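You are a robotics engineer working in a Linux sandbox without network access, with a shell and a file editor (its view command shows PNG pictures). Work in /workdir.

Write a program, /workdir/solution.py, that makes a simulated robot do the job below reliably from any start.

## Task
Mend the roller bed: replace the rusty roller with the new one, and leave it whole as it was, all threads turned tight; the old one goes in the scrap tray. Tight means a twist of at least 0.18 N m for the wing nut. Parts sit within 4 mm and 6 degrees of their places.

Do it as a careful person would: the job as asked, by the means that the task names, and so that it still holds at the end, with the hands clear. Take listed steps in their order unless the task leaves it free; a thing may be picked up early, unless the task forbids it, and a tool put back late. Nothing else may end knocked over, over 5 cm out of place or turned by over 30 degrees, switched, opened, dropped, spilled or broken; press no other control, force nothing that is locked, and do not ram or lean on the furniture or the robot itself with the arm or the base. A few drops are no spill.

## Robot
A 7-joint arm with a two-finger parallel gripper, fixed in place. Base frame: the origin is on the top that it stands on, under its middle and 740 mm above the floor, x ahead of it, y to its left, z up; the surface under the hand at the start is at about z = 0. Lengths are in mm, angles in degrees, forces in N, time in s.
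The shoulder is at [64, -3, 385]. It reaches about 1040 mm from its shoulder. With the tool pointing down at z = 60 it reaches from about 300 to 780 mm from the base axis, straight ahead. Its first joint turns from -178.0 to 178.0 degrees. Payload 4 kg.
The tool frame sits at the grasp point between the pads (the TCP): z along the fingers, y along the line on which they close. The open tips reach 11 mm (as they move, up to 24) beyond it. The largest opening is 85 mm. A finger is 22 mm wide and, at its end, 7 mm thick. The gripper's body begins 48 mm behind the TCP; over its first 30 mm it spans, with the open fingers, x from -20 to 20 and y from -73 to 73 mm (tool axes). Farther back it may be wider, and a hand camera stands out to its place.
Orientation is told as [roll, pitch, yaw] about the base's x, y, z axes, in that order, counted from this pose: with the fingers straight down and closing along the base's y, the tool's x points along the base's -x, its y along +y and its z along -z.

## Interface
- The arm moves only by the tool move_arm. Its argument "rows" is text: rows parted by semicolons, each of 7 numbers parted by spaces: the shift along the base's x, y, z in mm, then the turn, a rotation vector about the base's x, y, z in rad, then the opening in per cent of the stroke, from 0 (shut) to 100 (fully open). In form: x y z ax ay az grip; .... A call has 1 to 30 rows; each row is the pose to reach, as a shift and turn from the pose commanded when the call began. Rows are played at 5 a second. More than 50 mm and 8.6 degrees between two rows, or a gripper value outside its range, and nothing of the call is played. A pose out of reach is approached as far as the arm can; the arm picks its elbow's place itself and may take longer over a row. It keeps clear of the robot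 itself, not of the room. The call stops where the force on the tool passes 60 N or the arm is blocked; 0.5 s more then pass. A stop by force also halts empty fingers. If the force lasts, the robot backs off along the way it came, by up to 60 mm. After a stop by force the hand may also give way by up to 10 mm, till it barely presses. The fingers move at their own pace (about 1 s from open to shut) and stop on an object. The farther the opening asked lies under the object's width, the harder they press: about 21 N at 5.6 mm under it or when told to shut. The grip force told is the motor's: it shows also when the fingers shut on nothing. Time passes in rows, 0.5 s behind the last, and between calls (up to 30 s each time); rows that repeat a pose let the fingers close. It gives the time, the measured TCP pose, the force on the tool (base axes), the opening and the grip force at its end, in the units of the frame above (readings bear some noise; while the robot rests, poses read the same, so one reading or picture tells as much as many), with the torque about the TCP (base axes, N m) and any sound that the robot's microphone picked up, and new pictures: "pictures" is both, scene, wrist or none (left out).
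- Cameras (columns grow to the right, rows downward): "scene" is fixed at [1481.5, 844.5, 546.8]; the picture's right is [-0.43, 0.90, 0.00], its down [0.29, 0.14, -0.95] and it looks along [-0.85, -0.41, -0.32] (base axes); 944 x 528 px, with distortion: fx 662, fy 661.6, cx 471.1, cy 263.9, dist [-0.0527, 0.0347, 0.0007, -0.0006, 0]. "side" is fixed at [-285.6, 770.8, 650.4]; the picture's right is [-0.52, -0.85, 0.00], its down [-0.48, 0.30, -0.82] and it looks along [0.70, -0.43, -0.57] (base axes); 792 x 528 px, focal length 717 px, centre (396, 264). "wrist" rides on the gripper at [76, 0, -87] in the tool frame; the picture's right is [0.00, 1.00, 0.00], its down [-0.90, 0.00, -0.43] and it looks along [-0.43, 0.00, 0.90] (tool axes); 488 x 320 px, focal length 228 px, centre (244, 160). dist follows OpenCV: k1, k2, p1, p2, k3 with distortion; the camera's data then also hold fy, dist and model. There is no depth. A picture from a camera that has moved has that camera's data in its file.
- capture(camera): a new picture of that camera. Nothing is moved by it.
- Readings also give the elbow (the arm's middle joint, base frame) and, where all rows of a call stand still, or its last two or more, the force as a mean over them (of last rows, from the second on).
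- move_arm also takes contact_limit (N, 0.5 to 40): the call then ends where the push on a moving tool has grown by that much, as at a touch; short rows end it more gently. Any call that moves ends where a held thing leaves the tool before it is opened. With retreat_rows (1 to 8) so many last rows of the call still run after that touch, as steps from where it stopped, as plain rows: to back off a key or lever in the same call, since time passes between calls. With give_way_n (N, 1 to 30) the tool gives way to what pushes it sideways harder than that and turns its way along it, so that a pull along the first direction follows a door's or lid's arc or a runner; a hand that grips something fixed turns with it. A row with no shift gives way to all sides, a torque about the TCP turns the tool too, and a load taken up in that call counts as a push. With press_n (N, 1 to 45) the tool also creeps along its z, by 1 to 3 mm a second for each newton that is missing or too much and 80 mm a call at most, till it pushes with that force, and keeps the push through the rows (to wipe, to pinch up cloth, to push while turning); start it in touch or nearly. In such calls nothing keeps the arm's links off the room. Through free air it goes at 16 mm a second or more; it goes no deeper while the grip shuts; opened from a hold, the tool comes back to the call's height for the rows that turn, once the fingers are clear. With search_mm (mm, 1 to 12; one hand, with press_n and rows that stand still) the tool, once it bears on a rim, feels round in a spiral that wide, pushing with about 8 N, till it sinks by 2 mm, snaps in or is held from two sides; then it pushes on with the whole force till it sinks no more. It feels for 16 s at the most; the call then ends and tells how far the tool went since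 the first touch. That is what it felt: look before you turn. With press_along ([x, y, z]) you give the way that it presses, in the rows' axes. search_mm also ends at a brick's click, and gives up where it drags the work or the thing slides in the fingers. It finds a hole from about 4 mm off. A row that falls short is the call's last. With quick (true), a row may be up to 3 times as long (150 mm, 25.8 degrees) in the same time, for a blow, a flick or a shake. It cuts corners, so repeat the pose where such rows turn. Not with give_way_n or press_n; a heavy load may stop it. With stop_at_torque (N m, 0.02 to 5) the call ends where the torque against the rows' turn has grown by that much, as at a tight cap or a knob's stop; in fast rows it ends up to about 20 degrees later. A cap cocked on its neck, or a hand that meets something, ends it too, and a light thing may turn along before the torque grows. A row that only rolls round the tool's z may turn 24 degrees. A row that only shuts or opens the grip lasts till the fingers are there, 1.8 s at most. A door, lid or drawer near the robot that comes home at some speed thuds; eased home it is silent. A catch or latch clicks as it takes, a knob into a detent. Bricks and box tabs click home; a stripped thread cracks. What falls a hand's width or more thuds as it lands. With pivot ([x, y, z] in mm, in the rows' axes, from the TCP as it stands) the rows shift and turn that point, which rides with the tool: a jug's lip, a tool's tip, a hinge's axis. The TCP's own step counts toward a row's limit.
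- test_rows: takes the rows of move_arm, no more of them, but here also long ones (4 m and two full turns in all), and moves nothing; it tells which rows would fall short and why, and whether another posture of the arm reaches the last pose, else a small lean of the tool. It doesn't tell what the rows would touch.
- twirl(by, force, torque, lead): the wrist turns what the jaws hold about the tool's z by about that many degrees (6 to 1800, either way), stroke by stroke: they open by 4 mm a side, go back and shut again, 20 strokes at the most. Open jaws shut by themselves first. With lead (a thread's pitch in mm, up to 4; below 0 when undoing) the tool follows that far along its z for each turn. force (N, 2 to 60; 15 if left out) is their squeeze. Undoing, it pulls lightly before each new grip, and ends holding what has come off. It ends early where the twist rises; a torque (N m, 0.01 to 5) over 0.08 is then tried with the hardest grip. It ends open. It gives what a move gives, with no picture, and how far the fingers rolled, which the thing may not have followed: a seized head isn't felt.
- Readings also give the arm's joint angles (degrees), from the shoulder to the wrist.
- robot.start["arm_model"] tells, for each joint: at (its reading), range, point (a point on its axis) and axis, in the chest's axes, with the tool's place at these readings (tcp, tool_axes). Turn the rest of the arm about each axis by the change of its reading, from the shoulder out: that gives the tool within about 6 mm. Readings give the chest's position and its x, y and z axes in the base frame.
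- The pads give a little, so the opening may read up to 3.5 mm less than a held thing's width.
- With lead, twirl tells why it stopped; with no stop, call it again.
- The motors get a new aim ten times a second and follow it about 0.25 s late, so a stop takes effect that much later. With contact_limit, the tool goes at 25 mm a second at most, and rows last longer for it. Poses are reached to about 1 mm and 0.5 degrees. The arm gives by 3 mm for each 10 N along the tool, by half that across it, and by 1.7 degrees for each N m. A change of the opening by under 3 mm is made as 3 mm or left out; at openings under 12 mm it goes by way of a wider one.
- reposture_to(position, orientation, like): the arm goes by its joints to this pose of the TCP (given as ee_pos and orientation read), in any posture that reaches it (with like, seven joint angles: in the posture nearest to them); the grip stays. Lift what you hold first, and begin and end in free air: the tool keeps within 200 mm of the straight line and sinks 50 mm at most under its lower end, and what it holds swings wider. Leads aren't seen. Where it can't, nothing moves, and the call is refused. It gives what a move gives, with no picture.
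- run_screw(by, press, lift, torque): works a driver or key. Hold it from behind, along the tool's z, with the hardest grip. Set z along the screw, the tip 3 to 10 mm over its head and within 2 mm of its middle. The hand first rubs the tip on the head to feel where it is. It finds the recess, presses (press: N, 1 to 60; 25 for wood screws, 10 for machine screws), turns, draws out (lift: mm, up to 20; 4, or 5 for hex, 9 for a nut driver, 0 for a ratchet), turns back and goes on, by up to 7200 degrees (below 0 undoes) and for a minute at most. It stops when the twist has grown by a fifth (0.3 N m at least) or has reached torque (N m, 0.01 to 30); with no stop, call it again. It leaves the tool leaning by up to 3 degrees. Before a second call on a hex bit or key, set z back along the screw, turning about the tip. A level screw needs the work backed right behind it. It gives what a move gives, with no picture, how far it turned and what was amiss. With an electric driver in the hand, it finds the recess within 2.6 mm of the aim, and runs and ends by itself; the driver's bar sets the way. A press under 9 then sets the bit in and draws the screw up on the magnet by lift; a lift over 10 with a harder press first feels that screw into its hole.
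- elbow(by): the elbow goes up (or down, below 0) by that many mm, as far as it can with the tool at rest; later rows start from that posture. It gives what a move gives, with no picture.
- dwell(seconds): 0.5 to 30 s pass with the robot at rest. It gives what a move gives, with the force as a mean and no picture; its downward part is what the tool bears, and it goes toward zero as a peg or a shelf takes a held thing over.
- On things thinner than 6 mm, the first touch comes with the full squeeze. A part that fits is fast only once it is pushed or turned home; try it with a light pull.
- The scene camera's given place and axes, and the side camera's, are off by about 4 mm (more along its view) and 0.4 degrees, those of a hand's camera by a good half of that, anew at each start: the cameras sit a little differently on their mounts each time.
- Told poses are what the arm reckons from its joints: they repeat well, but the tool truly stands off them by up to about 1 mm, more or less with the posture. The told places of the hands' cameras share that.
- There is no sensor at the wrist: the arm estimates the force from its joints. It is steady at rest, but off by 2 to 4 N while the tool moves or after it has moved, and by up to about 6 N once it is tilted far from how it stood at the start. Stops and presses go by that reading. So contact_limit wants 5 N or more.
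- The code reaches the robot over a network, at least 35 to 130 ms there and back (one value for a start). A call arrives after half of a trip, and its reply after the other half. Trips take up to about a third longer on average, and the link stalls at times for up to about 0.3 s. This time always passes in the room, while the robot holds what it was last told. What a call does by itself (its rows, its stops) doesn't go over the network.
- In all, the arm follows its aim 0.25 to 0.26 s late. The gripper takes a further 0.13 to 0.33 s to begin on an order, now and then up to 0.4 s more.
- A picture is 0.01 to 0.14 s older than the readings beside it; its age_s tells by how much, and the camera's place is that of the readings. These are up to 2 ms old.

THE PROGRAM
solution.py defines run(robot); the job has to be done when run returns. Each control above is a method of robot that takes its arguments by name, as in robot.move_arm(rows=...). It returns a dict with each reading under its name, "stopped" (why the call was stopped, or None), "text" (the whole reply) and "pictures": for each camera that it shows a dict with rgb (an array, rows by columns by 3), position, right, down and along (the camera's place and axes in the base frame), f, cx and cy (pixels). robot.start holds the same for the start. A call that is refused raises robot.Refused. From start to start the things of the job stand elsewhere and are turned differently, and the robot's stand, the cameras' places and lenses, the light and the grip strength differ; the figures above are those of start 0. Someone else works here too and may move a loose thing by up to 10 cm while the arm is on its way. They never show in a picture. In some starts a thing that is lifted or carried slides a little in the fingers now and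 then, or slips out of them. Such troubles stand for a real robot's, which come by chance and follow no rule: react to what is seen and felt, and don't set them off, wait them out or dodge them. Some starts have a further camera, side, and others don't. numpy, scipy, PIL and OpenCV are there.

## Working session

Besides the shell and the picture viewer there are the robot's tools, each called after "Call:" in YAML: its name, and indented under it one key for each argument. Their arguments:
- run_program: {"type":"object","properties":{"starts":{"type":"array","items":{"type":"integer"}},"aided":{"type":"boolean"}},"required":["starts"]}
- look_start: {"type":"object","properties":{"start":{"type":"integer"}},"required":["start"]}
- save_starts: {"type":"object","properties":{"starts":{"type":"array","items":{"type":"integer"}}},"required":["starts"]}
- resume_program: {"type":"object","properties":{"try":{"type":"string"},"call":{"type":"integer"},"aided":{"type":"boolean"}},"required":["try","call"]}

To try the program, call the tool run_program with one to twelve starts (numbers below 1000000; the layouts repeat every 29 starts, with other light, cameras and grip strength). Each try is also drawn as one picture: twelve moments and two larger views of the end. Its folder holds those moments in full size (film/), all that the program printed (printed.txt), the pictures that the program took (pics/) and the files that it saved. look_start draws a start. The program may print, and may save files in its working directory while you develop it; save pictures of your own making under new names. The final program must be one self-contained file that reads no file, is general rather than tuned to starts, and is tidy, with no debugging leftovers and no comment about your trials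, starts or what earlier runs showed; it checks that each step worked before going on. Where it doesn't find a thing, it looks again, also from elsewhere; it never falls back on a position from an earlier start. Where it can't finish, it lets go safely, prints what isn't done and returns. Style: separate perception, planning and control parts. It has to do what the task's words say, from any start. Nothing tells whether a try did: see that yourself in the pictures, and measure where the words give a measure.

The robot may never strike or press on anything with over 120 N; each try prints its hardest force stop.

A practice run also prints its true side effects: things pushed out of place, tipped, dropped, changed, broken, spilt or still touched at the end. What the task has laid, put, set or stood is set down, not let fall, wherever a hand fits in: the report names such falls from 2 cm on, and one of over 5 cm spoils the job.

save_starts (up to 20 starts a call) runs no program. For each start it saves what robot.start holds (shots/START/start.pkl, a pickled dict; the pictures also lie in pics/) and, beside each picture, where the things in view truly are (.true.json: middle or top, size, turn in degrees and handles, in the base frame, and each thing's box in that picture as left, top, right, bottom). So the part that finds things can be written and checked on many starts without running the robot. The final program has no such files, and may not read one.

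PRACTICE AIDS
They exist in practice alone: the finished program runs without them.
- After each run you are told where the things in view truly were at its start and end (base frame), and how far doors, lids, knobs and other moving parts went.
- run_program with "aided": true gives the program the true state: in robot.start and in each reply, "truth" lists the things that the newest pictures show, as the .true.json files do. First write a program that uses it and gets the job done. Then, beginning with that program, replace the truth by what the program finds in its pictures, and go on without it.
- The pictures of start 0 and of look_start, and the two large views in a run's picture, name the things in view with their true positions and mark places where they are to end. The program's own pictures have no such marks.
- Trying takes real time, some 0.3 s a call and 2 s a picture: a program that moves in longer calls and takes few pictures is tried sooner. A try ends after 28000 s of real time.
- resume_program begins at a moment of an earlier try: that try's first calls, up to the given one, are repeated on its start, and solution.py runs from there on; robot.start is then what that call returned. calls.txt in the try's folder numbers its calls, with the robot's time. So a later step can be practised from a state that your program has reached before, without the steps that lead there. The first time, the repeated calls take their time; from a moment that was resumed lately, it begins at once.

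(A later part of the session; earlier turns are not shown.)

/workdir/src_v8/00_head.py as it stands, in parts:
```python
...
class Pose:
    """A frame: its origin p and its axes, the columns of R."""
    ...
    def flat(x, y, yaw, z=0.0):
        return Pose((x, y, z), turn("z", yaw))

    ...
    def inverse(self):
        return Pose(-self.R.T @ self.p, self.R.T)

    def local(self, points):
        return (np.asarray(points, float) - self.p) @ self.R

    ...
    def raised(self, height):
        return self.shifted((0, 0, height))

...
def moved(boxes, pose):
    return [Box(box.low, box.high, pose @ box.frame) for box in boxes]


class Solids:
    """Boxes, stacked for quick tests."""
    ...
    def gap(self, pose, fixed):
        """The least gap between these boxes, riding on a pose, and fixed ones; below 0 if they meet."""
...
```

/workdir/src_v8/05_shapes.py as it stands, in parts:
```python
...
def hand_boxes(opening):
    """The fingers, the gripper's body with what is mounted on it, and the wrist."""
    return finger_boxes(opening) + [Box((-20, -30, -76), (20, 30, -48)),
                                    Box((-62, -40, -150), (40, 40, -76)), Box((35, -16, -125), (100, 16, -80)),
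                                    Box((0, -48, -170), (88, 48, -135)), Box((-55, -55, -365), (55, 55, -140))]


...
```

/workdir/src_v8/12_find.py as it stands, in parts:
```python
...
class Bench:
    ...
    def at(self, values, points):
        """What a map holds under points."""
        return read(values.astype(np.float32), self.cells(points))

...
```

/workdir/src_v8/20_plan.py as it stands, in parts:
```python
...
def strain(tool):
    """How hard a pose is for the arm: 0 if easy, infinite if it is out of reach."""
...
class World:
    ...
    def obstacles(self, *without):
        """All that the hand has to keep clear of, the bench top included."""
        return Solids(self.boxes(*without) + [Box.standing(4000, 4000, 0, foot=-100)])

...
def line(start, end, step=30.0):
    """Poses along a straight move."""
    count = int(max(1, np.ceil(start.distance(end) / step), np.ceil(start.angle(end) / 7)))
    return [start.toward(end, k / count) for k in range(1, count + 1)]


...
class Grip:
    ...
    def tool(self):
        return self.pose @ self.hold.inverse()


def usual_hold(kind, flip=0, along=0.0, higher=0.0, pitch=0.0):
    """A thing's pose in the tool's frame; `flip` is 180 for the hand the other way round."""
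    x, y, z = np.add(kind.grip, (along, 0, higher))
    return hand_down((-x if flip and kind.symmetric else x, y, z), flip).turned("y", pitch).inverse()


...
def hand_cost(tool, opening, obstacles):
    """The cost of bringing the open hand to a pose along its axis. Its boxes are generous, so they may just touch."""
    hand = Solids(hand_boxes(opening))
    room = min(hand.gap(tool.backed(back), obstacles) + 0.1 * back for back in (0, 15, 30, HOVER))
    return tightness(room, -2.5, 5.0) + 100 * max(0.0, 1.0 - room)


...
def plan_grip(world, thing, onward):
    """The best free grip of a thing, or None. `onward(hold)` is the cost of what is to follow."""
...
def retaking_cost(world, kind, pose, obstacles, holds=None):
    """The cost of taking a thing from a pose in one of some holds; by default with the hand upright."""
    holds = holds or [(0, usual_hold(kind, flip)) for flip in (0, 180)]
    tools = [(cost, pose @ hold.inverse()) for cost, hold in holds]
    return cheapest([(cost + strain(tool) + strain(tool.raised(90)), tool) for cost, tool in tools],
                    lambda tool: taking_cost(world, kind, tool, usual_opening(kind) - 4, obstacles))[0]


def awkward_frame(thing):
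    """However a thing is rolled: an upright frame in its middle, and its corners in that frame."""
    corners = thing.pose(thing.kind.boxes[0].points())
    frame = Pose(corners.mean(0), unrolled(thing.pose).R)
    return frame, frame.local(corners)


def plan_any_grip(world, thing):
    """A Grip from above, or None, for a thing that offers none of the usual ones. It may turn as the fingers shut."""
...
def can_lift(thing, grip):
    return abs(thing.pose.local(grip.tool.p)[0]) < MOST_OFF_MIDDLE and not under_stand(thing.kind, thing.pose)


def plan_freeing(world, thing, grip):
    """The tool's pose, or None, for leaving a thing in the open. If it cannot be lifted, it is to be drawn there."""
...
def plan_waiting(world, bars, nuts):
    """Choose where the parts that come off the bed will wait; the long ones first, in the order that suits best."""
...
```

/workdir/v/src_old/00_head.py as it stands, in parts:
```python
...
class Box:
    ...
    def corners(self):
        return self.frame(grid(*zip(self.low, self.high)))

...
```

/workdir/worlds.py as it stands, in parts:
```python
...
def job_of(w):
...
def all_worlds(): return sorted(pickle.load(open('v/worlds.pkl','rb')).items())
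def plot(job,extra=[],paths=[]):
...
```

View /workdir/runs/067_start262/film.png

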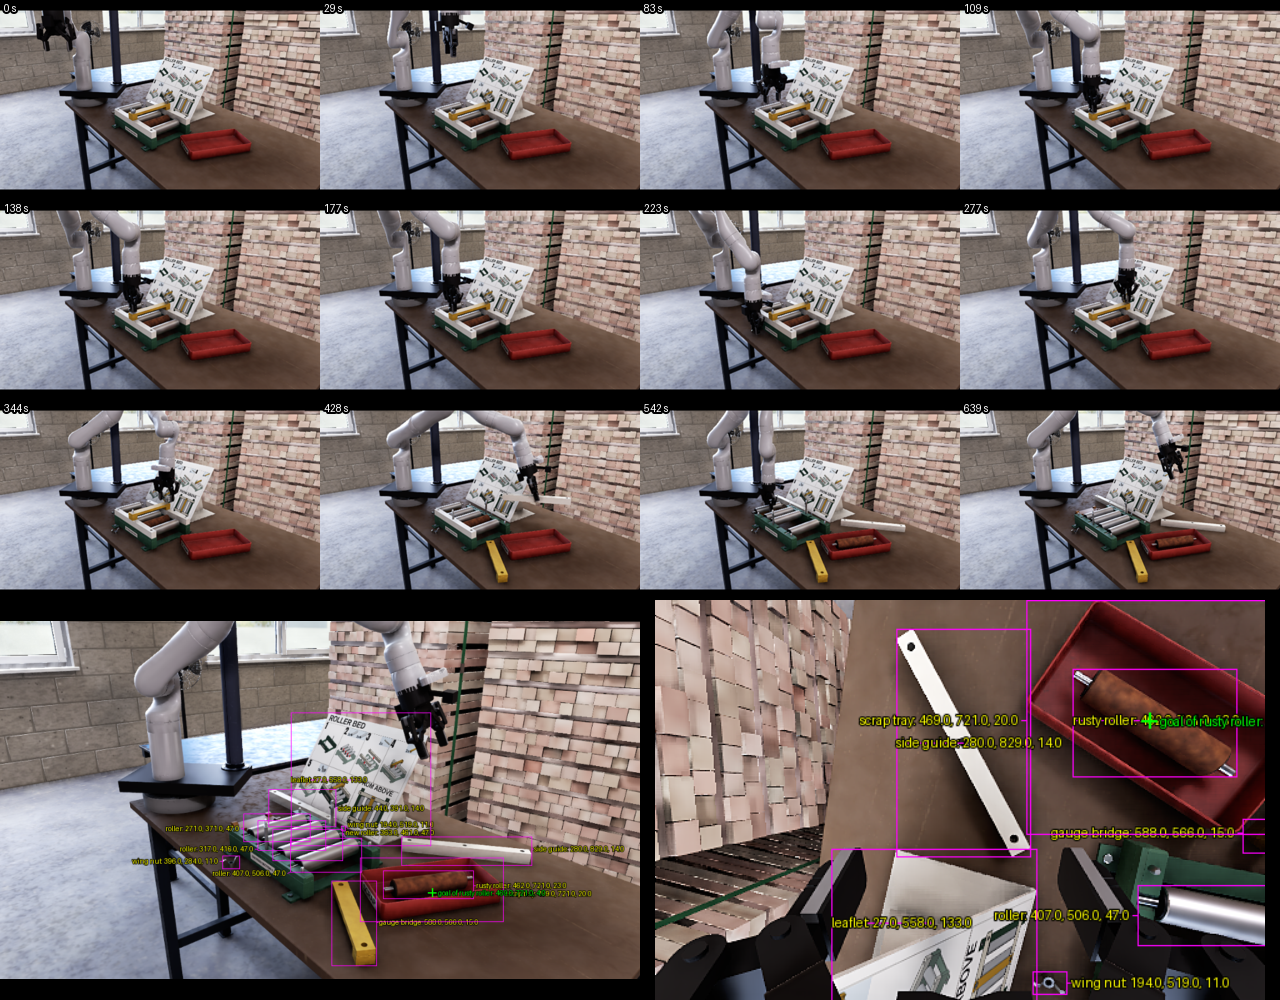

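```bash
cd /workdir && cat src/20_plan.py
```

```text
# ======================================================================================
# Planning: reach, room and paths
# ======================================================================================

TOOL_DOWN = np.diag([-1.0, 1.0, -1.0])
SHOULDER, UPPER_ARM, FOREARM, WRIST_TO_TCP = np.array([60.0, 0.0, 385.0]), 420.0, 314.0, 309.5
EASY_REACH, MOST_REACH, MOST_WRIST_ANGLE, MOST_WRIST_BEND, MOST_LEAN = 700.0, 722.0, 135.0, 115.0, 64.0
FAR_OUT = 730.0         # beyond this the arm brakes badly on its way down
MAST_BEARING = 103.0    # beyond this the stand's mast is in the way of the upper arm
HOVER, HIGH_UP = 45.0, 370.0
SAG = 10.0              # how far a long part may slide down in the fingers while it is carried
MOST_OFF_MIDDLE = 55.0  # a part that is held farther from its middle swings down in the fingers


def bearing(point):
    return float(np.degrees(np.arctan2(point[1] - SHOULDER[1], point[0] - SHOULDER[0])))


def hand_down(point, heading):
    """The tool pointing down, with its camera side toward `heading`."""
    return Pose(point, turn("z", heading + 180) @ TOOL_DOWN)


def wrist_angle(tool):
    """About how far the last joint stands from the middle of its range."""
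    return wrap(tool.yaw - bearing(tool.p))


def wrist_place(tool):
    """Where the wrist is as seen from the shoulder, and how near the robot's body lets it come there."""
    wrist = tool.backed(WRIST_TO_TCP).p
    return wrist - SHOULDER, float(np.interp(bearing(wrist), (45, 115, 150, 180), (262, 330, 330, 300)))


def wrist_joints(tool):
    """How the wrist stands while the elbow is up: its roll, its bend and the turn of the hand."""
    wrist = wrist_place(tool)[0]
    reach = np.linalg.norm(wrist)
    fold = np.arccos(np.clip((reach ** 2 + FOREARM ** 2 - UPPER_ARM ** 2) / (2 * reach * FOREARM), -1, 1))
    slope = np.degrees(np.arctan2(np.hypot(*wrist[:2]), -wrist[2]) - fold)
    R = (turn("z", bearing(wrist + SHOULDER)) @ turn("y", -slope) @ hand_down(wrist, 0).R).T @ tool.R
    return np.degrees([np.arctan2(R[1, 2], -R[0, 2]), np.arccos(np.clip(R[2, 2], -1, 1)), np.arctan2(R[2, 1], R[2, 0])])


def straightened(tool):
    """The hand brought upright by the shortest turn."""
    axis = np.cross(tool.R[:, 2], (0, 0, -1))
    return tool.swung(tool.p, Rotation.from_rotvec(axis / np.sinc(1 - tool.tilt / 180)).as_matrix())


def strain(tool):
    """How hard a pose is for the arm: 0 if easy, infinite if it is out of reach."""
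    wrist, least = wrist_place(tool)
    reach, out, angle = np.linalg.norm(wrist), np.hypot(*wrist[:2]), abs(wrist_angle(tool))
    if out < least or reach > MOST_REACH or angle > MOST_WRIST_ANGLE:
        return np.inf
    return (0.5 * max(0.0, reach - EASY_REACH) + 0.3 * max(0.0, least + 30 - out) + 0.5 * max(0.0, angle - 100)
            + 20 * max(0.0, bearing(wrist + SHOULDER) - MAST_BEARING))


def leans(tool):
    """Whether the hand leans so far that the arm, left to itself, would drop its elbow."""
    return tool.tilt < 160


def may_flip_wrist(tool):
    """Low near the base the wrist passes through its straight position; with the elbow aside it comes out flipped."""
    return np.hypot(*wrist_place(tool)[0][:2]) < 440 and tool.p[2] < 200


def within_reach(tool):
    """A pose, brought toward upright and shifted in or out as far as the arm needs."""
    while leans(tool) and wrist_joints(tool)[1] > MOST_WRIST_BEND:
        tool = tool.toward(straightened(tool), 0.02)
    wrist, least = wrist_place(tool)
    out = np.hypot(*wrist[:2])
    wanted = np.clip(out, least - 5, np.sqrt(max((MOST_REACH + 5) ** 2 - wrist[2] ** 2, least ** 2)))
    return tool.shifted(wrist * (1, 1, 0) * (wanted / out - 1))


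SIGHT_LINE = Solids([Box((-3, -3, 15), (3, 3, 115), Pose((0, 0, 12), turn("y", 142)))])     # from pads to camera
FOREARM_ROOM = Solids([Box.standing(170, 170, 100)])                                        # over the wrist


class World:
    """What is known of the work place."""

    def __init__(self):
        self.bed = self.bench = None
        self.fixed, self.things, self.blocked = list(STAND_BOXES), [], []

    def boxes(self, *without):
        return self.fixed + [box for thing in self.things if thing not in without for box in thing.boxes]

    def knockable(self, thing):
        """The loose parts that a falling thing could knock aside and that cannot be mistaken for it."""
        return [other for other in self.things if other.kind.width and not other.seated and not thing.kind.small
                and other.kind.name != thing.kind.name and not (other.kind.round and thing.kind.round)]

    def leeway(self, points):
        """How far points lie within the strip along the bed that the wrist keeps to, off what is behind the bench."""
        return 340 - np.abs(self.bed.local(points)[..., 1])

    def obstacles(self, *without):
        """All that the hand has to keep clear of, the bench top included."""
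        return Solids(self.boxes(*without) + [Box.standing(4000, 4000, 0, foot=-100)])

    def room_map(self, boxes):
        """For each cell of the bench, how far it lies from the boxes and from the bed as a whole."""
        return self.bench.room_map(boxes + moved([Box.standing(GUIDE_SIZE[0], 2 * RAIL_Y, RAIL_TOP)], self.bed))

    def hazard_map(self, thing):
        """For each cell, the cost of carrying a thing a mm over it: least over bare bench far from its edge."""
        over_others, bounce = (8.0, 70.0) if thing.kind.small else (2.0, 130.0)
        return 1 + over_others * (self.room_map(self.boxes(thing)) < 20) + 8 * ramp(self.bench.edge, bounce, 20)


def line(start, end, step=30.0):
    """Poses along a straight move."""
    count = int(max(1, np.ceil(start.distance(end) / step), np.ceil(start.angle(end) / 7)))
    return [start.toward(end, k / count) for k in range(1, count + 1)]


def arc(start, end, step=30.0, bulge=0.0):
    """Poses along a move around the shoulder that turns the wrist the way its range allows."""
    swing = wrap(bearing(end.p) - bearing(start.p))
    spin = swing + wrist_angle(end) - wrist_angle(start)

    def swung(pose, around, about):
        return Pose(SHOULDER + turn("z", around) @ (pose.p - SHOULDER), turn("z", about) @ pose.R)

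    rest = swung(end, -swing, -spin)
    radius = max(np.linalg.norm((pose.p - SHOULDER)[:2]) for pose in (start, end))
    length = np.hypot(start.distance(rest), np.radians(swing) * radius) + 2.5 * abs(bulge)
    count = int(max(1, np.ceil(length / step), np.ceil((abs(spin) + start.angle(rest)) / 7)))
    aside = bulge * np.cross((0, 0, 1), end.p - start.p) / max(start.distance(end), 100)
    return [within_reach(swung(start.toward(rest, t), swing * t, spin * t).shifted(aside * np.sin(np.pi * t)))
            for t in np.arange(1, count + 1) / count]


def sweep(start, end, step, bulge):
    """An arc; with the hand upright if leaning would bend the wrist to its end, or near straight, where it flips."""
    poses = arc(start, end, step, bulge)
    if leans(start) or leans(end):
        bends = [wrist_joints(pose)[1] for pose in [start] + poses]
        if min(bends) < min(30, bends[0], bends[-1]) - 3 or max(bends) > max(110, bends[0], bends[-1]) + 3:
            first, last = straightened(start), straightened(end)
            poses = line(start, first) + arc(first, last, step, bulge) + line(last, end)
    return [within_reach(pose) for pose in poses]


def cheapest(options, *tests):
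    """Of (cost, option) pairs, the one whose cost is least when the tests have added theirs, or else (inf, None).

    The tests are dear, so each is put only to the option that is the cheapest so far.
    """
    queue = [(cost, index, 0) for index, (cost, _) in enumerate(options)]
    heapq.heapify(queue)
    while queue and queue[0][0] < np.inf:
        cost, index, passed = queue[0]
        if passed == len(tests):
            return cost, options[index][1]
        heapq.heapreplace(queue, (cost + tests[passed](options[index][1]), index, passed + 1))
    return np.inf, None


def tightness(gap, least, easy):
    """The cost of a gap: 0 from `easy` on, infinite below `least`."""
    return np.inf if gap < least else 4.0 * max(0.0, easy - gap)


def plan_route(world, held, start, end, riding):
    """The legs of a low and free way between two poses: up, across and down; short ones if the hand leans far."""
    riding, obstacles, low = Solids(riding), world.obstacles(held), max(start.p[2], end.p[2])
    wanted = np.clip(min(riding.gap(start, obstacles), riding.gap(end, obstacles)) - 0.5, 4, 10)

    def across(height, bulge, step):
        return sweep(start.at_height(height), end.at_height(height), step, bulge)

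    def extra(way):
        poses = [within_reach(start.at_height(way[0]))] + across(*way, 12)
        return 10 * tightness(min(riding.gap(pose, obstacles) for pose in poses), 0, wanted)

    detours = {bulge: 0.5 * abs(bulge) for bulge in range(-100, 101, 25)}
    if held:    # a long part that fell on the bed's outer rail could glance off it and over the bench's edge
        hazard = world.hazard_map(held) + (0 if held.kind.small else 10 * ramp(world.bench.edge, 200, 100))
        for bulge in detours:
            points = np.array([pose.p for pose in [start.at_height(low)] + across(low, bulge, 12)])
            detours[bulge] += 0.3 * world.bench.at(hazard, points[1:]) @ np.linalg.norm(np.diff(points, axis=0), axis=1)
    _, way = cheapest([(rise + cost, (low + rise, bulge)) for rise in range(0, max(int(440 - low), 1), 10)
                       for bulge, cost in detours.items()], extra)
    if way is None:
        raise Blocked("there is no free way for the hand")
    top_start, top_end = start.at_height(way[0]), end.at_height(way[0])
    down = line(top_end, end, 30 if np.linalg.norm((end.p - SHOULDER)[:2]) < FAR_OUT else 6)
    legs = [(start, top_start, line(start, top_start)), (top_start, top_end, across(*way, 30)), (top_end, end, down)]
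    legs = [[within_reach(pose) for pose in poses] for begin, finish, poses in legs if not begin.near(finish, 0.2, 0.1)]
    if min(start.tilt, end.tilt) < 135:
        legs = [leg[i:i + 4] for leg in legs for i in range(0, len(leg), 4)]
    return legs


def free_height(world, thing, pose):
    """How far over a pose a thing is free of all else, such as a stud that runs through it."""
    body, obstacles = Solids(thing.kind.boxes), world.obstacles(thing)
    heights = np.arange(35.0, 140.0, 2.0)
    return next((height for height in heights if body.gap(pose.raised(height), obstacles) > 5), HOVER)


def open_above(body, pose, obstacles):
    """Whether a body can come straight down to a pose."""
    return all(body.gap(pose.raised(height), obstacles) > 3 for height in (20, 45, 70, 95, 130))


def under_stand(kind, pose):
    """Whether a thing would catch under the plate of the robot's stand on its way up."""
    return Solids(kind.boxes).gap(pose.at_height(70), Solids(STAND_BOXES)) < 0


def plan_look(point, distance, heading, riding, obstacles):
    """A pose from which the hand camera sees a point, with the hand as near in line with `heading` as may be."""
    options, riding = [], Solids(riding)
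    outward = turn("z", bearing(point))
    for spin, lean, more in itertools.product(range(-180, 180, 30), (0, -12, 12, -24, -36), (0, 40, 80, 130, 200)):
        axes = outward @ turn("y", lean) @ outward.T @ hand_down(point, heading + spin).R
        tool = Pose(point, axes).backed(distance + more)
        cost = 0.2 * abs(wrap(spin, 180)) + 0.02 * abs(wrist_angle(tool)) + 2 * abs(lean) + 0.5 * more
        options.append((cost + strain(tool), tool))
    return cheapest(options, lambda tool: tightness(riding.gap(tool, obstacles), 12, 12))[1]


# ======================================================================================
# Planning: grips and places
# ======================================================================================

@dataclass
class Grip:
    """A way to take a thing: its pose, turned as its symmetry allows, and its pose in the tool's frame."""
    pose: Pose
    hold: Pose
    opening: float

    @property
    def tool(self):
        return self.pose @ self.hold.inverse()


def usual_hold(kind, flip=0, along=0.0, higher=0.0, pitch=0.0):
    """A thing's pose in the tool's frame; `flip` is 180 for the hand the other way round."""
    x, y, z = np.add(kind.grip, (along, 0, higher))
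    return hand_down((-x if flip and kind.symmetric else x, y, z), flip).turned("y", pitch).inverse()


def leaning_holds(kind):
    """(cost, hold) for a toppled nut, with its wing tips in the lower corners of the pads.

    The hand leans one way to take it, and ends leaning the other way when the nut is to stand.
    It can lean less far to its camera's side.
    """
    holds = []
    for cost, flip, way, last_lean in ((0, 180, 1, 42), (40, 0, -1, 55)):
        tool = hand_down((0, 0, 0), flip).turned("y", way * (kind.standing.tilt - release_tilt(kind) - last_lean))
        corner = np.array([-11.0 * way, 0, tip_reach(kind.width)])
        shift = -tool(corner + (3.5 * way, 0, -3.3))[0], 0, -tool(corner)[2]
        holds.append((cost, tool.shifted(shift).inverse()))
    return holds


def release_tilt(kind):
    """The tilt at which a toppled part is let go to stand up. One that is upside down first gets to its side."""
    return max(30.0, kind.standing.tilt - (90 if kind.small else MOST_LEAN - 1))


def usual_opening(kind):
    return kind.width + (14 if kind.round else 18)


def rolled(kind, pose):
    """(cost, pose) for the poses of a thing that differ only by a roller's turn about its axis."""
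    return [(1.5 * abs(roll), pose.turned("x", roll)) for roll in (range(-39, 40, 3) if kind.round else [0])]


def alike(kind, pose):
    """(cost, pose) for the poses in which a thing looks the same. Bars keep their way round if they can."""
    flips = [(0, pose)] + [(250 if kind in (GUIDE, BRIDGE) else 10, pose.turned("z", 180))] * kind.symmetric
    return [(cost + more, other) for cost, flipped in flips for more, other in rolled(kind, flipped)]


def unrolled(pose):
    """A frame turned upright about its x."""
    return pose.turned("x", -np.degrees(np.arctan2(pose.R[2, 1], pose.R[2, 2])))


def level(kind, pose):
    """A thing's pose, without a roller's turn about its axis."""
    return unrolled(pose) if kind.round else pose


def hand_cost(tool, opening, obstacles):
    """The cost of bringing the open hand to a pose along its axis. Its boxes are generous, so they may just touch."""
    hand = Solids(hand_boxes(opening))
    room = min(hand.gap(tool.backed(back), obstacles) + 0.1 * back for back in (0, 15, 30, HOVER))
    return tightness(room, -2.5, 5.0) + 100 * max(0.0, 1.0 - room)


def pinching_cost(tool, width, opening, obstacles):
    """Infinite if the fingers would catch something else as they shut on a thing. A stud may run through its middle."""
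    tip = tip_reach(width)
    swept = [Box((-11, side * 6, tip - 38), (11, side * opening / 2, tip)) for side in (-1, 1)]
< truncated lines 312-371 >
...10, obstacles))


def free_places(world, thing, kind, near, boxes, step, yaws):
    """(cost, level pose) for the places on the bench that have room for a thing and a short, safe way to them."""
    bench, room, hazard = world.bench, world.room_map(boxes), world.hazard_map(thing)
    centres = disc(world.bed.p, bench.REACH - 40, step)
    centres = centres[(bench.at(room, centres) > 15) & (bench.at(bench.edge, centres) > 20)]
    ways = near.p + (centres - near.p)[:, None] * np.linspace(0, 1, 24)[:, None]
    far = np.linalg.norm((centres - near.p)[:, :2], axis=1) * bench.at(hazard, ways).mean(1)
    far += STUD_TOP * bench.at(hazard, centres) + 2 * np.maximum(0, 80 - world.leeway(centres))
    poses = with_yaws(centres, near.yaw + yaws)
    half = np.max([box.points().max(0) for box in kind.boxes], 0)
    spine = placed(poses, grid(np.linspace(-1, 1, 13) * (half[0] - half[1] / 2), [0], [0]))
    spare_room, spare_edge = (bench.at(distances, spine).min(1) - half[1] for distances in (room, bench.edge))
    bare = bench.at(bench.bare, spine).mean(1)
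    costs = (np.add.outer(far, 0.6 * np.abs(yaws)).ravel()
             + 10 * np.maximum(0, 32 - spare_room) + 4 * np.maximum(0, 50 - spare_edge) + 400 * (1 - bare))
    fit = (spare_room > 7) & (spare_edge > 12) & (bare > 0.6)
    return [(cost, (*row, kind.lying_z)) for cost, row in zip(costs[fit], poses[fit])]


def places_on_bed(world, kind, near):
    """(cost, level pose) for a side guide that lies across the outer rollers, or the bridge across the guides."""
    poses = [Pose.flat(end * x, 0, 90, GUIDE_TOP) for x in range(55, 106, 10) for end in (-1, 1) if kind is BRIDGE]
    for first, last, shift in grid(range(-60, 61, 15), range(-60, 61, 15), range(-32, 33, 16)) if kind is GUIDE else ():
        yaw = np.degrees(np.arctan2(last - first, SLOTS_X[-1] - SLOTS_X[0]))
        poses.append(Pose.flat(0, (first + last) / 2, yaw, SLOT_Z + ROLLER_RADIUS) @ Pose((shift, 0, 0)))
    poses = [(300 + 2 * abs(wrap(pose.yaw, 90)), world.bed @ pose.turned("z", flip))
             for pose in poses for flip in (0, 180)]
    return [(cost + pose.distance(near), (*pose.p[:2], pose.yaw, pose.p[2])) for cost, pose in poses]


def retaking_cost(world, kind, pose, obstacles, holds=None):
    """The cost of taking a thing from a pose in one of some holds; by default with the hand upright."""
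    holds = holds or [(0, usual_hold(kind, flip)) for flip in (0, 180)]
    tools = [(cost, pose @ hold.inverse()) for cost, hold in holds]
    return cheapest([(cost + strain(tool) + strain(tool.raised(90)), tool) for cost, tool in tools],
                    lambda tool: taking_cost(world, kind, tool, usual_opening(kind) - 4, obstacles))[0]


def awkward_frame(thing):
    """However a thing is rolled: an upright frame in its middle, and its corners in that frame."""
    corners = thing.pose(thing.kind.boxes[0].points())
    frame = Pose(corners.mean(0), unrolled(thing.pose).R)
    return frame, frame.local(corners)


def plan_any_grip(world, thing):
    """A Grip from above, or None, for a thing that offers none of the usual ones. It may turn as the fingers shut."""
    kind, obstacles, (frame, corners), grips = thing.kind, world.obstacles(thing), awkward_frame(thing), []
    top = corners[:, 2].max()
    heights = np.maximum(top + np.array((-9, -3, 3, 6) if kind.round else (-2, 4, 11)), NUT.grip[2] - frame.p[2])
    shifts = (0, -4, 4, -8, 8) if kind.small else np.linspace(-0.65, 0.65, 13) * kind.reach
    spots = [(along, height, kind.round and kind.width) for along in shifts for height in set(heights)]
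    spots += [(end * (ROLLER_BODY / 2 + 21), heights[1], AXLE_WIDTH) for end in (-1, 1) if kind.round]
    for yaw, (along, height, width), pitch, roll in itertools.product(
            range(0, 360, 15 if kind.small else 180), spots, (0, -12, 12, -24, 24), (0, -12, 12)):
        tool = hand_down(turn("z", yaw) @ (along, 0, height), yaw).turned("y", pitch).turned("x", roll)
        width, tool = width or np.ptp(tool.local(corners)[:, 1]), frame @ tool
        cost = 40 * abs(along) / kind.reach + 3 * (height - heights.min()) + abs(pitch) + 3 * abs(roll) + strain(tool)
        cost += 60 * (abs(along) > MOST_OFF_MIDDLE) + repeating_cost(thing, tool)
        grips += [(cost + more, (Grip(thing.pose, tool.inverse() @ thing.pose, width + spare), width))
                  for more, spare in ((0, 20), (12, 12), (33, 5))]
    _, best = cheapest(grips, lambda option: pinching_cost(option[0].tool, option[1], option[0].opening, obstacles),
                       lambda option: hand_cost(option[0].tool, option[0].opening, obstacles))
    return best and best[0]


def can_lift(thing, grip):
    return abs(thing.pose.local(grip.tool.p)[0]) < MOST_OFF_MIDDLE and not under_stand(thing.kind, thing.pose)


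def plan_freeing(world, thing, grip):
    """The tool's pose, or None, for leaving a thing in the open. If it cannot be lifted, it is to be drawn there."""
    kind, obstacles, (frame, corners) = thing.kind, world.obstacles(thing), awkward_frame(thing)
    tool = (frame.inverse() @ grip.tool).raised(-corners[:, 2].min() - kind.lying_z)
    width = min(grip.opening, np.ptp(tool.local(corners)[:, 1]))
    riding, start = Solids(hand_boxes(width) + moved(kind.boxes, grip.hold)), grip.tool.raised(3)
    under = [other for other in world.things if other.kind.small and riding.gap(start, Solids(other.boxes)) < 2]
    beside = world.obstacles(thing, *under)     # it may slide off a nut that it has fallen on
    least = min(riding.gap(start, beside), 2) - 0.5
    holds = [(abs(along), usual_hold(kind, flip, along)) for flip in (0, 180) for along in kind.shifts]

    def place_cost(place):
        pose = Pose.flat(*place)
        if strain(pose @ tool) == np.inf or under_stand(kind, pose):
            return np.inf
        return (hand_cost(pose @ tool, grip.opening, obstacles) + 2 * retaking_cost(world, kind, pose, obstacles, holds)
                + 5 * max(0.0, 40 - pose.distance(frame)))

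    def way_cost(place):
        way = [] if can_lift(thing, grip) else line(start, (Pose.flat(*place) @ tool).raised(3), 8)
        return np.inf if any(riding.gap(at, beside) < least for at in way) else 0.0

    yaws = np.arange(-90, 91, 30 if kind.small else 10)
    places = free_places(world, thing, kind, frame, world.boxes(thing) + world.blocked, 8, yaws)
    if not can_lift(thing, grip):       # or lengthwise, just so far that its middle comes free
        middles = [frame((shift, 0, 0)) for shift in range(-150, 151, 10)]
        places += [(900, (*middle[:2], frame.yaw, kind.lying_z))
                   for middle in middles if world.bench.at(world.bench.edge, middle[None])[0] > 60]
    _, place = cheapest(places, place_cost, way_cost)
    return place and Pose.flat(*place) @ tool


def plan_parking(world, thing, near, holds):
    """The cost and the place on the bench, or None, where a thing in one of the holds is best set down.

    It leaves room for the others and for the hand at each of them.
    """
    kind, others = thing.kind, [other for other in world.things if other is not thing]
    waiting = [box for other in others if other.parking for box in moved(other.kind.boxes, other.parking)]
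    hands = Solids([box for other in others if other.kind.width for pose in (other.pose, other.parking) if pose
                    for box in moved(finger_boxes(usual_opening(other.kind)), pose @ usual_hold(other.kind).inverse())])
    boxes = world.boxes(*([] if thing.seated else [thing])) + waiting + world.blocked
    obstacles, on_the_way = Solids(boxes), world.obstacles(*[other for other in world.things if other.seated], thing)
    body, hand = Solids(kind.boxes), Solids(hand_boxes(usual_opening(kind)))
    ridings = {hold: Solids(hand_boxes(kind.width) + moved(kind.boxes, hold)) for _, hold in holds}

    def tool_at(place, hold):
        return Pose.flat(*place) @ hold.inverse()

    @functools.lru_cache(maxsize=None)
    def must_climb(x, y, yaw, hold):
        way = arc(near.at_height(STUD_TOP + 10) @ hold.inverse(), tool_at((x, y, yaw, STUD_TOP + 10), hold), 40)
        return any(ridings[hold].gap(at, on_the_way) < 5 for at in way)

    @functools.lru_cache(maxsize=None)
    def body_cost(place):
        pose = Pose.flat(*place)
        if body.gap(pose, hands) < 5 or not open_above(body, pose, obstacles):
            return np.inf
        if kind.upright:
            return 2 * retaking_cost(world, kind, pose, obstacles, kind.small and leaning_holds(kind))
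        return 0.0 if thing.seated else min(300.0, retaking_cost(world, kind, pose, obstacles))

    def reach_cost(option):
        tool = tool_at(*option)
        farther = tool.shifted(8 * unit((tool.p - SHOULDER) * (1, 1, 0)))
        return strain(tool) + strain(farther) if strain(tool.raised(130)) < np.inf else np.inf

    def way_cost(option):
        (x, y, yaw, _), hold = option
        return 500 * (thing.seated and must_climb(x // 24 * 24 + 12, y // 24 * 24 + 12, yaw // 15 * 15 + 7.5, hold))

    def room_cost(option):
        tool = tool_at(*option)
        return 2 * tightness(min(hand.gap(at, obstacles) for at in (tool, tool.raised(HOVER))), 6, 20)

    if thing.seated:
        step, yaws = 8, np.arange(-120, 121, 30 if kind is NUT else 7.5)
    else:
        step, yaws = 16, np.arange(-180, 180, 15)
    options = [(cost + more, (place, hold))
               for cost, place in free_places(world, thing, kind, near, boxes, step, yaws) for more, hold in holds]
    cost, best = cheapest(options, reach_cost, way_cost, room_cost, lambda option: body_cost(option[0]))
    return cost, best and Pose.flat(*best[0])


def plan_waiting(world, bars, nuts):
    """Choose where the parts that come off the bed will wait; the long ones first, in the order that suits best."""
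    @functools.lru_cache(maxsize=None)
    def choose(order):
        """The cost and the places if the things choose in this order."""
        if not order:
            return 0.0, {}
        thing, (total, places) = order[-1], choose(order[:-1])
        for other in bars + nuts:
            other.parking = places.get(other)
        holds = [(8 * abs(pitch), usual_hold(thing.kind, flip, pitch=pitch))
                 for flip in (0, 180) for pitch in (0, -20, 20)]
        holds = [(cost + strain(thing.pose @ hold.inverse()), hold) for cost, hold in holds]
        cost, place = plan_parking(world, thing, thing.pose, [pair for pair in holds if pair[0] < np.inf])
        return total + cost, {**places, thing: place}

    _, order = cheapest([(choose(order)[0], order) for order in itertools.permutations(bars)],
                        lambda order: choose(order + tuple(nuts))[0] - choose(order)[0])
    if order is None:
        raise Trouble("there is no room on the bench for the parts")
    for thing, place in choose(order + tuple(nuts))[1].items():
        thing.parking = place


def tipping_hold(kind, hold):
    """Where a held, toppled part will stand, in the tool's frame, if it is let go well past its tipping point."""
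    down = unit(-kind.standing.R[2] * (1, 1, 0))
    spin = Rotation.from_rotvec(np.radians(release_tilt(kind)) * np.cross((0, 0, 1), down)).as_matrix()
    _, half_width, height = kind.upright.boxes[0].high
    return hold @ kind.standing @ Pose().swung(half_width * down, spin).raised(max(0.0, -height * spin[2, 2])).inverse()


def tipping_drop(kind, hold):
    """How far over the bench a toppled part still is when the leaning hand gets down to it."""
    hand = moved(hand_boxes(kind.width), tipping_hold(kind, hold).inverse())
    return max(0.0, -min(box.points()[:, 2].min() for box in hand))


def tipping_cost(kind, hold):
    """Infinite if a toppled part cannot be stood up in this hold."""
    if tipping_hold(kind, hold).tilt < 180 - MOST_LEAN:
        return np.inf
    return tightness(-tipping_drop(kind, hold), -8 if kind.small or kind.upturned else -2, 0)


def drawn_back(tool):
    """A leaning hand, moved level away from what it held."""
    return tool.shifted(-30 * tool.R[:, 2] * (1, 1, 0))


def plan_tipping(world, thing, hold):
    """Where a toppled part in this hold is to stand up, and the tool's pose for that; None if there is no room."""
    kind, upright, boxes = thing.kind, thing.kind.upright, world.boxes(thing) + world.blocked
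    near, obstacles = thing.pose @ kind.standing, Solids(boxes)
    body, hand = Solids(upright.boxes), Solids(hand_boxes(kind.width + 7))
    height = max(1.5, tipping_drop(kind, hold)) if kind.small else 0.0
    tools = [Pose.flat(0, 0, flip, height) @ tipping_hold(kind, hold.turned("z", flip)).inverse()
             for flip in (0, 180)[:1 + kind.symmetric]]

    def extra(option):
        pose = Pose.flat(*option[0])
        tool, over = pose @ option[1], 10.0 * (pose.p[2] > 0)
        cost = strain(tool) + strain(drawn_back(tool)) + strain(drawn_back(tool).raised(110))
        if cost == np.inf or body.gap(pose.raised(over), obstacles) < 7 or not open_above(body, pose, obstacles):
            return np.inf
        gaps = [hand.gap(at.raised(up), obstacles) for at in (tool, drawn_back(tool)) for up in (over, HOVER)]
        cost += tightness(min(gaps), 6, 20)
        if cost < np.inf:
            cost += leaning_cost(world, drawn_back(tool), obstacles)
        return cost + (retaking_cost(world, upright, pose, obstacles) if cost < np.inf else 0)

    places = places_on_bed(world, upright, near)
    if kind.small or not kind.upturned:     # the upturned bridge is held so low that a finger has to pass under it
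        places += free_places(world, thing, upright, near, boxes, 12, np.arange(-180, 180, 10))
    _, best = cheapest([(cost, (row, tool)) for cost, row in places for tool in tools], extra)
    return best and (Pose.flat(*best[0]), Pose.flat(*best[0]) @ best[1])


def plan_scrapping(world, roller, hold, tray):
    """The cost and the pose in which a held roller is let go in the tray, as low as the leaning hand allows."""
    hand, body, tool = Solids(hand_boxes(roller.kind.width + 8)), Solids(ROLLER_BOXES), hold.inverse()
    obstacles, around, walls = world.obstacles(roller), Solids(world.boxes(roller, tray)), Solids(tray.boxes[:4])
    options = []
    for along, across, yaw in itertools.product((0, -8, 8, -16, 16, -22, 22), range(-32, 33, 8), (0, -10, 10)):
        goal = tray.pose @ Pose.flat(along, across, yaw, TRAY_FLOOR + ROLLER_RADIUS)
        cost = abs(along) + 0.5 * abs(across) + 2 * abs(yaw) + tightness(body.gap(goal, walls), 2.5, 12)
        if cost < np.inf and open_above(body, goal, around):
            options += [(cost + more + strain(pose @ tool) + strain((pose @ tool).raised(HOVER)), pose)
                        for more, pose in alike(roller.kind, goal)]
    options = [(cost + 4 * lift, pose.raised(lift))
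               for cost, pose in options if cost < np.inf for lift in range(0, 18, 2)]
    return cheapest(options, lambda pose: tightness(hand.gap(pose @ tool, obstacles), 1.5, 3))
```

```bash
cd /workdir && sed -n 308,375p src/20_plan.py; cat worlds.py; ls runs/067_start262
```

```text
def pinching_cost(tool, width, opening, obstacles):
    """Infinite if the fingers would catch something else as they shut on a thing. A stud may run through its middle."""
    tip = tip_reach(width)
    swept = [Box((-11, side * 6, tip - 38), (11, side * opening / 2, tip)) for side in (-1, 1)]
    return tightness(Solids(swept).gap(tool, obstacles), -2.5, -2.5)


def leaning_cost(world, tool, obstacles):
    """The cost of leaning the hand far: for the room that the forearm needs and the ranges of the wrist's joints."""
    wrist = tool.backed(WRIST_TO_TCP).p
    joints = np.unwrap([wrist_joints(at) for at in line(straightened(tool).raised(HOVER), tool)], period=360, axis=0)
    return (tightness(FOREARM_ROOM.gap(Pose(wrist), obstacles), 0, 30) + tightness(world.leeway(wrist), 0, 60)
            + tightness(joints[:, 1].min(), 12, 30) + tightness(MOST_WRIST_BEND - joints[:, 1].max(), 0, 10)
            + tightness(185 - np.abs(joints).max(), 0, 35))


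def taking_cost(world, kind, tool, opening, obstacles):
    """The cost of a tool pose for taking a thing, but for the arm's strain."""
    cost = pinching_cost(tool, kind.width, opening, obstacles) or hand_cost(tool, opening, obstacles)
    return cost + (leaning_cost(world, tool, obstacles) if cost < np.inf and tool.tilt < 150 and not kind.round else 0)


def usual_holds(kind, shifts):
    """(cost, hold) for the ways to hold a thing with the hand about upright."""
    along_cost, height_cost = (1, 2) if kind.round else (4, 20)
    return [(1.5 * abs(askew) + along_cost * abs(along) + height_cost * higher + 2.5 * abs(pitch),
             usual_hold(kind, flip, along, higher, pitch).turned("z", askew))
            for flip, askew, along, higher, pitch in itertools.product(
                (0, 180), (0, -15, 15, -30, 30) if kind is NUT else (0,), shifts,
                (0, 5) if kind.round else (0, 2.5), (0, -10, 10, -20, 20))]


def repeating_cost(thing, tool):
    """The cost of a tool pose near those in which the fingers have failed to take a thing."""
    return 250 * sum(tool.distance(other) < 24 for other in thing.tried)


def plan_grip(world, thing, onward):
    """The best free grip of a thing, or None. `onward(hold)` is the cost of what is to follow."""
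    kind, obstacles, options, later = thing.kind, world.obstacles(thing), [], {}
    holds = usual_holds(kind, (0,) if thing.seated else kind.shifts)
    holds += leaning_holds(kind) if kind.upright is NUT else []
    for cost, hold in holds:
        for more, pose in rolled(kind, thing.pose):
            tool = pose @ hold.inverse()
            more += strain(tool) + strain(tool.backed(HOVER)) + repeating_cost(thing, tool)
            options += [(cost + more + 2 * less, Grip(pose, hold, usual_opening(kind) - less)) for less in (0, 4, 8)]

    def extra(grip):
        cost = taking_cost(world, kind, grip.tool, grip.opening, obstacles)
        cost += 60 * (SIGHT_LINE.gap(grip.tool, obstacles) < 0)
        if cost < np.inf and grip.hold not in later:
            later[grip.hold] = min(400.0, onward(grip.hold))
        return cost + later.get(grip.hold, 0.0)

    return cheapest(options, extra)[1]


def plan_setting(world, thing, hold, goal):
    """The cost and the pose, alike to `goal`, in which a held thing is best set down."""
    obstacles, tool = world.obstacles(thing), hold.inverse()
    options = [(cost + strain(pose @ tool) + strain((pose @ tool).raised(70)), pose)
               for cost, pose in alike(thing.kind, goal)]
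    return cheapest(options, lambda pose: hand_cost(pose @ tool, thing.kind.width + 10, obstacles))


def free_places(world, thing, kind, near, boxes, step, yaws):
    """(cost, level pose) for the places on the bench that have room for a thing and a short, safe way to them."""
from lib import *
import re,sys
np.set_printoptions(precision=0,suppress=True,linewidth=200)
KINDS={k.name:k for k in (LEAFLET,TRAY,NEW_ROLLER,REST)}
def build():
    W=pickle.load(open('v/worlds.pkl','rb')) if os.path.exists('v/worlds.pkl') else {}
    for d in sorted(glob.glob('runs/0[2-9]*_start*/looks.pkl'))[::-1]:
        run=d.split('/')[1]; s=int(run.split('start')[1])
        if s in W or run<'025': continue
        log=open('runs/%s/log.txt'%run).read(); m=re.search(r'> remove wing nut #(\d+)',log)
        if not m or 'mount' not in log: continue
        f=lambda t:np.array([float(v) for v in t.split()])
        P=lambda m:Pose(f(m[0]),Rotation.from_euler('xyz',f(m[1]),degrees=True).as_matrix())
        L=looks(run); ns=[n for n in sorted(L) if n<=int(m.group(1))]
        bed=P(re.search(r'= \[([^\]]*)\]\[([^\]]*)\] mount',log).groups())
        vs=[lview(L[n],mount=L[ns[-1]]['mount']) for n in ns[1:6]]
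        th={}
        for k in list(KINDS)+['rusty roller']:
            m=re.search(r'    %s \[([^\]]*)\]\[([^\]]*)\] ->'%k,log)
            if m: p=P(m.groups()); th[k]=(p.p,p.R)
        W[s]=dict(bed=(bed.p,bed.R),things=th,bare=Bench(vs,bed).bare,run=run)
    pickle.dump(W,open('v/worlds.pkl','wb'))
def job_of(w):
    job=Job.__new__(Job); job.world=World(); bed=Pose(*w['bed'])
    import lib
    lib.find_rusty_slot=lambda v,b:32.0*np.sign(b.local(w['things']['rusty roller'][0])[0])
    job.find_around_bed=lambda v,k,needed:Thing(k,Pose(*w['things'][k.name])) if k.name in w['things'] else None
    job.take_stock(None,bed)
    b=Bench.__new__(Bench); b.corner=bed.p[:2]-b.REACH; b.bare=w['bare']; b.top=np.zeros(b.bare.shape,np.uint8)
    cv2.fillConvexPoly(b.top,cv2.convexHull(np.concatenate(blobs(b.bare,300)).astype(np.int32)),1)
    b.edge=b.distance_map(b.top); job.world.bench=b
    job.frame=bed if bed.local(job.tray.pose.p)[0]>0 else bed.turned('z',180)
    return job
def all_worlds(): return sorted(pickle.load(open('v/worlds.pkl','rb')).items())
def plot(job,extra=[],paths=[]):
    w=job.world; X,Y=np.meshgrid(np.arange(-560,560,2),np.arange(500,-260,-2)); P=job.frame(np.stack([X,Y,0*X],-1))
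    im=np.full((380,560,3),255,np.uint8); c=w.bench.cells(P)
    im[read(w.bench.top,c)>0]=(225,225,225); im[read(w.bench.bare.astype(np.uint8),c)>0]=(200,235,200)
    f=lambda P:((job.frame.local(P)[:,:2]*(1,-1)+(560,500))/2).astype(np.int32)
    cv2.line(im,(0,350),(560,350),(0,0,0))
    for b in w.boxes(): cv2.polylines(im,[cv2.convexHull(f(b.points()))],True,(90,90,90))
    for b in extra: cv2.polylines(im,[cv2.convexHull(f(b.points()))],True,(0,0,255),2)
    for p in paths: cv2.polylines(im,[f(np.array(p))],False,(255,0,0),1)
    for r in (262,720): cv2.circle(im,tuple(f(SHOULDER[None])[0].tolist()),r//2,(255,180,120))
    return im
if __name__=='__main__': build(); print([(s,s%29) for s,_ in all_worlds()])
all.txt
calls.txt
film
film.png
log.txt
looks.pkl
pics
printed.txt
solution.py
```

```bash
cd /workdir && time python3 worlds.py | tail -c 300; cat > t80.py <<'EOF'
from worlds import *
import lib
W=dict(all_worlds()); job=job_of(W[262]); w=job.world
plan_waiting(w,job.guides+[job.bridge],job.nuts)
for t in job.guides+[job.bridge]+job.nuts: t.pose=t.parking; print(t.kind.name,t.pose.p,t.pose.yaw)
job.new.pose=job.new.seat; job.rusty.pose=job.tray.pose.raised(23)
g=max(job.guides,key=lambda g:g.pose.p[1]); g.pose=Pose.flat(279.5,828.1,83.1,-0.5)
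print(plan_grip(w,g,lambda h:0))
grip=plan_any_grip(w,g); print(grip and (grip.tool.p,g.pose.local(grip.tool.p),grip.tool.tilt,strain(grip.tool),can_lift(g,grip)))
end=grip and plan_freeing(w,g,grip); print(end and end.p)
cv2.imwrite('v/a0.png',cv2.resize(plot(job),None,fx=1.5,fy=1.5))
EOF
python3 t80.py
```

```text
241, 9), (242, 10), (243, 11), (244, 12), (245, 13), (246, 14), (247, 15), (248, 16), (249, 17), (250, 18), (251, 19), (252, 20), (253, 21), (254, 22), (255, 23), (256, 24), (257, 25), (258, 26), (259, 27), (260, 28), (261, 0), (262, 1), (263, 2), (264, 3), (265, 4), (269, 8), (279, 18), (280, 19)]
side guide [307. 718.   0.] 82.4
side guide [ 43. 390.   0.] 44.9
bridge [587. 566.   0.] -165.10000000000002
wing nut [475. 374.   0.] 134.9
wing nut [195. 518.   0.] -45.1
None
(array([268., 731.,  31.]), array([-98.,  -0.,  32.]), 163.09194952250024, np.float64(6.950663324906998), np.False_)
None
real	0m4.752s
user	0m4.597s
sys	0m0.259s
```

View /workdir/v/a0.png

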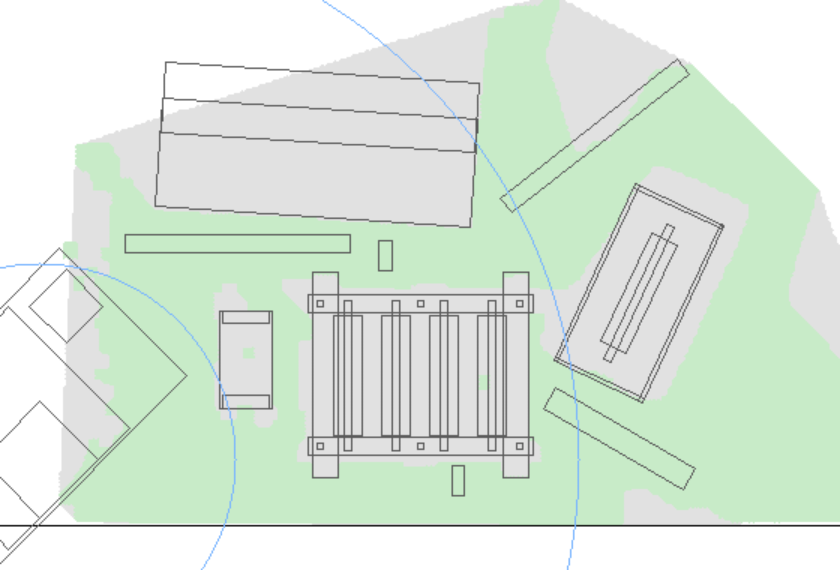

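```bash
cd /workdir && sed -n '/^class Bench/,/^def /p' src/12_find.py
```

```text
class Bench:
    """A map of the bench top around the bed: how far it reaches and where it was seen bare."""

    CELL, REACH = 4.0, 560.0

    def __init__(self, views, bed):
        self.corner = bed.p[:2] - self.REACH
        offsets = np.arange(0, 2 * self.REACH, self.CELL)
        points = grid(self.corner[0] + offsets, self.corner[1] + offsets, [0]).reshape(len(offsets), -1, 3)
        points = points.transpose(1, 0, 2)
        bare = np.zeros(points.shape[:2], bool)
        guides = bed(grid([-110, -80, -50, 50, 80, 110], [-RAIL_Y, RAIL_Y], [GUIDE_TOP]))
        for view in views:
            if view.sees(guides).sum() >= 3:
                white = np.median(view.sample(view.rgb, guides[view.sees(guides)]), 0)
                red, green, blue = np.moveaxis(view.sample(cv2.blur(view.rgb, (3, 3)), points) / white + 0.01, -1, 0)
                warmth = np.log(red / blue)
                brown = (warmth > 0.14) & (warmth < 0.65) & (red > green) & (red > 0.08) & (red < 0.7)
                bare |= view.sees(points) & brown
        self.bare = ndimage.binary_closing(ndimage.binary_opening(bare, iterations=2), iterations=2)
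        patches = blobs(self.bare, 300)
        if not patches:
            raise Trouble("no free bench is in sight")
        self.top = np.zeros(bare.shape, np.uint8)
        cv2.fillConvexPoly(self.top, cv2.convexHull(np.concatenate(patches).astype(np.int32)), 1)
        self.edge = self.distance_map(self.top)

    def cells(self, points):
        return (points[..., :2] - self.corner) / self.CELL

    def at(self, values, points):
        """What a map holds under points."""
        return read(values.astype(np.float32), self.cells(points))

    def distance_map(self, inside):
        """For each cell, how far it lies within a region."""
        return (ndimage.distance_transform_edt(np.pad(inside, 1))[1:-1, 1:-1] - 0.5) * self.CELL

    def room_map(self, boxes):
        """For each cell, how far it lies from the boxes, seen from above."""
        free = np.ones(self.top.shape, np.uint8)
        for box in boxes:
            cv2.fillConvexPoly(free, cv2.convexHull(np.round(self.cells(box.points())).astype(np.int32)), 0)
        return self.distance_map(free)
```

```bash
cd /workdir && cat >> t80.py <<'EOF'
kind=g.kind; obstacles=w.obstacles(g); frame,corners=awkward_frame(g)
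tool=(frame.inverse()@grip.tool).raised(-corners[:,2].min())
riding=Solids(hand_boxes(24)+moved(kind.boxes,grip.hold)); start=grip.tool.raised(3)
holds=[(abs(a),usual_hold(kind,f,a)) for f in (0,180) for a in kind.shifts]
print('shifts',kind.shifts)
for s in range(-20,-151,-10):
    m=frame((s,0,0)); pose=Pose.flat(m[0],m[1],frame.yaw)
    g.pose=pose; pg=plan_grip(w,g,lambda h:0)
    print(s,'strain %.0f hand %.0f retake %.0f way %.1f edge %.0f'%(strain(pose@tool),hand_cost(pose@tool,grip.opening,obstacles),retaking_cost(w,kind,pose,obstacles,holds),min(riding.gap(at,obstacles) for at in line(start,(pose@tool).raised(3),8)),w.bench.at(w.bench.edge,m[None])[0]),pg and (pg.pose.local(pg.tool.p),pg.tool.tilt))
EOF
python3 t80.py | tail -16
```

```text
None
shifts (0, 25, -25, 50)
-20 strain 0 hand inf retake inf way -4.0 edge 161 None
-30 strain 0 hand inf retake inf way -11.5 edge 170 None
-40 strain 0 hand inf retake inf way -10.6 edge 179 None
-50 strain 0 hand inf retake inf way -10.4 edge 188 None
-60 strain 0 hand inf retake inf way -14.2 edge 197 None
-70 strain 0 hand inf retake inf way -13.5 edge 206 None
-80 strain 0 hand inf retake inf way -15.3 edge 215 None
-90 strain 0 hand inf retake inf way -14.5 edge 224 None
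-100 strain 0 hand inf retake inf way -14.2 edge 233 None
-110 strain 0 hand inf retake inf way -14.0 edge 240 None
-120 strain 0 hand inf retake inf way -14.5 edge 244 None
-130 strain 0 hand inf retake inf way -14.5 edge 247 None
-140 strain 0 hand inf retake inf way -13.7 edge 250 None
-150 strain 0 hand inf retake inf way -14.5 edge 254 None
```

```bash
cd /workdir && grep -l "plan_freeing" t*.py; grep -h -B3 -A1 "^> locate" runs/0[5-6]*/log.txt | grep "still_there.*False" | sed 's/.*ERR//' | awk '{gsub(/[\[\]]/," "); d=sqrt($1*$1+$2*$2); if (d>20) printf "%.0f/%s ", d,$5}' | fold -w 200
```

```text
t19.py
t31.py
t40.py
t46.py
t51.py
t56.py
t58.py
t61.py
t62.py
t80.py
```

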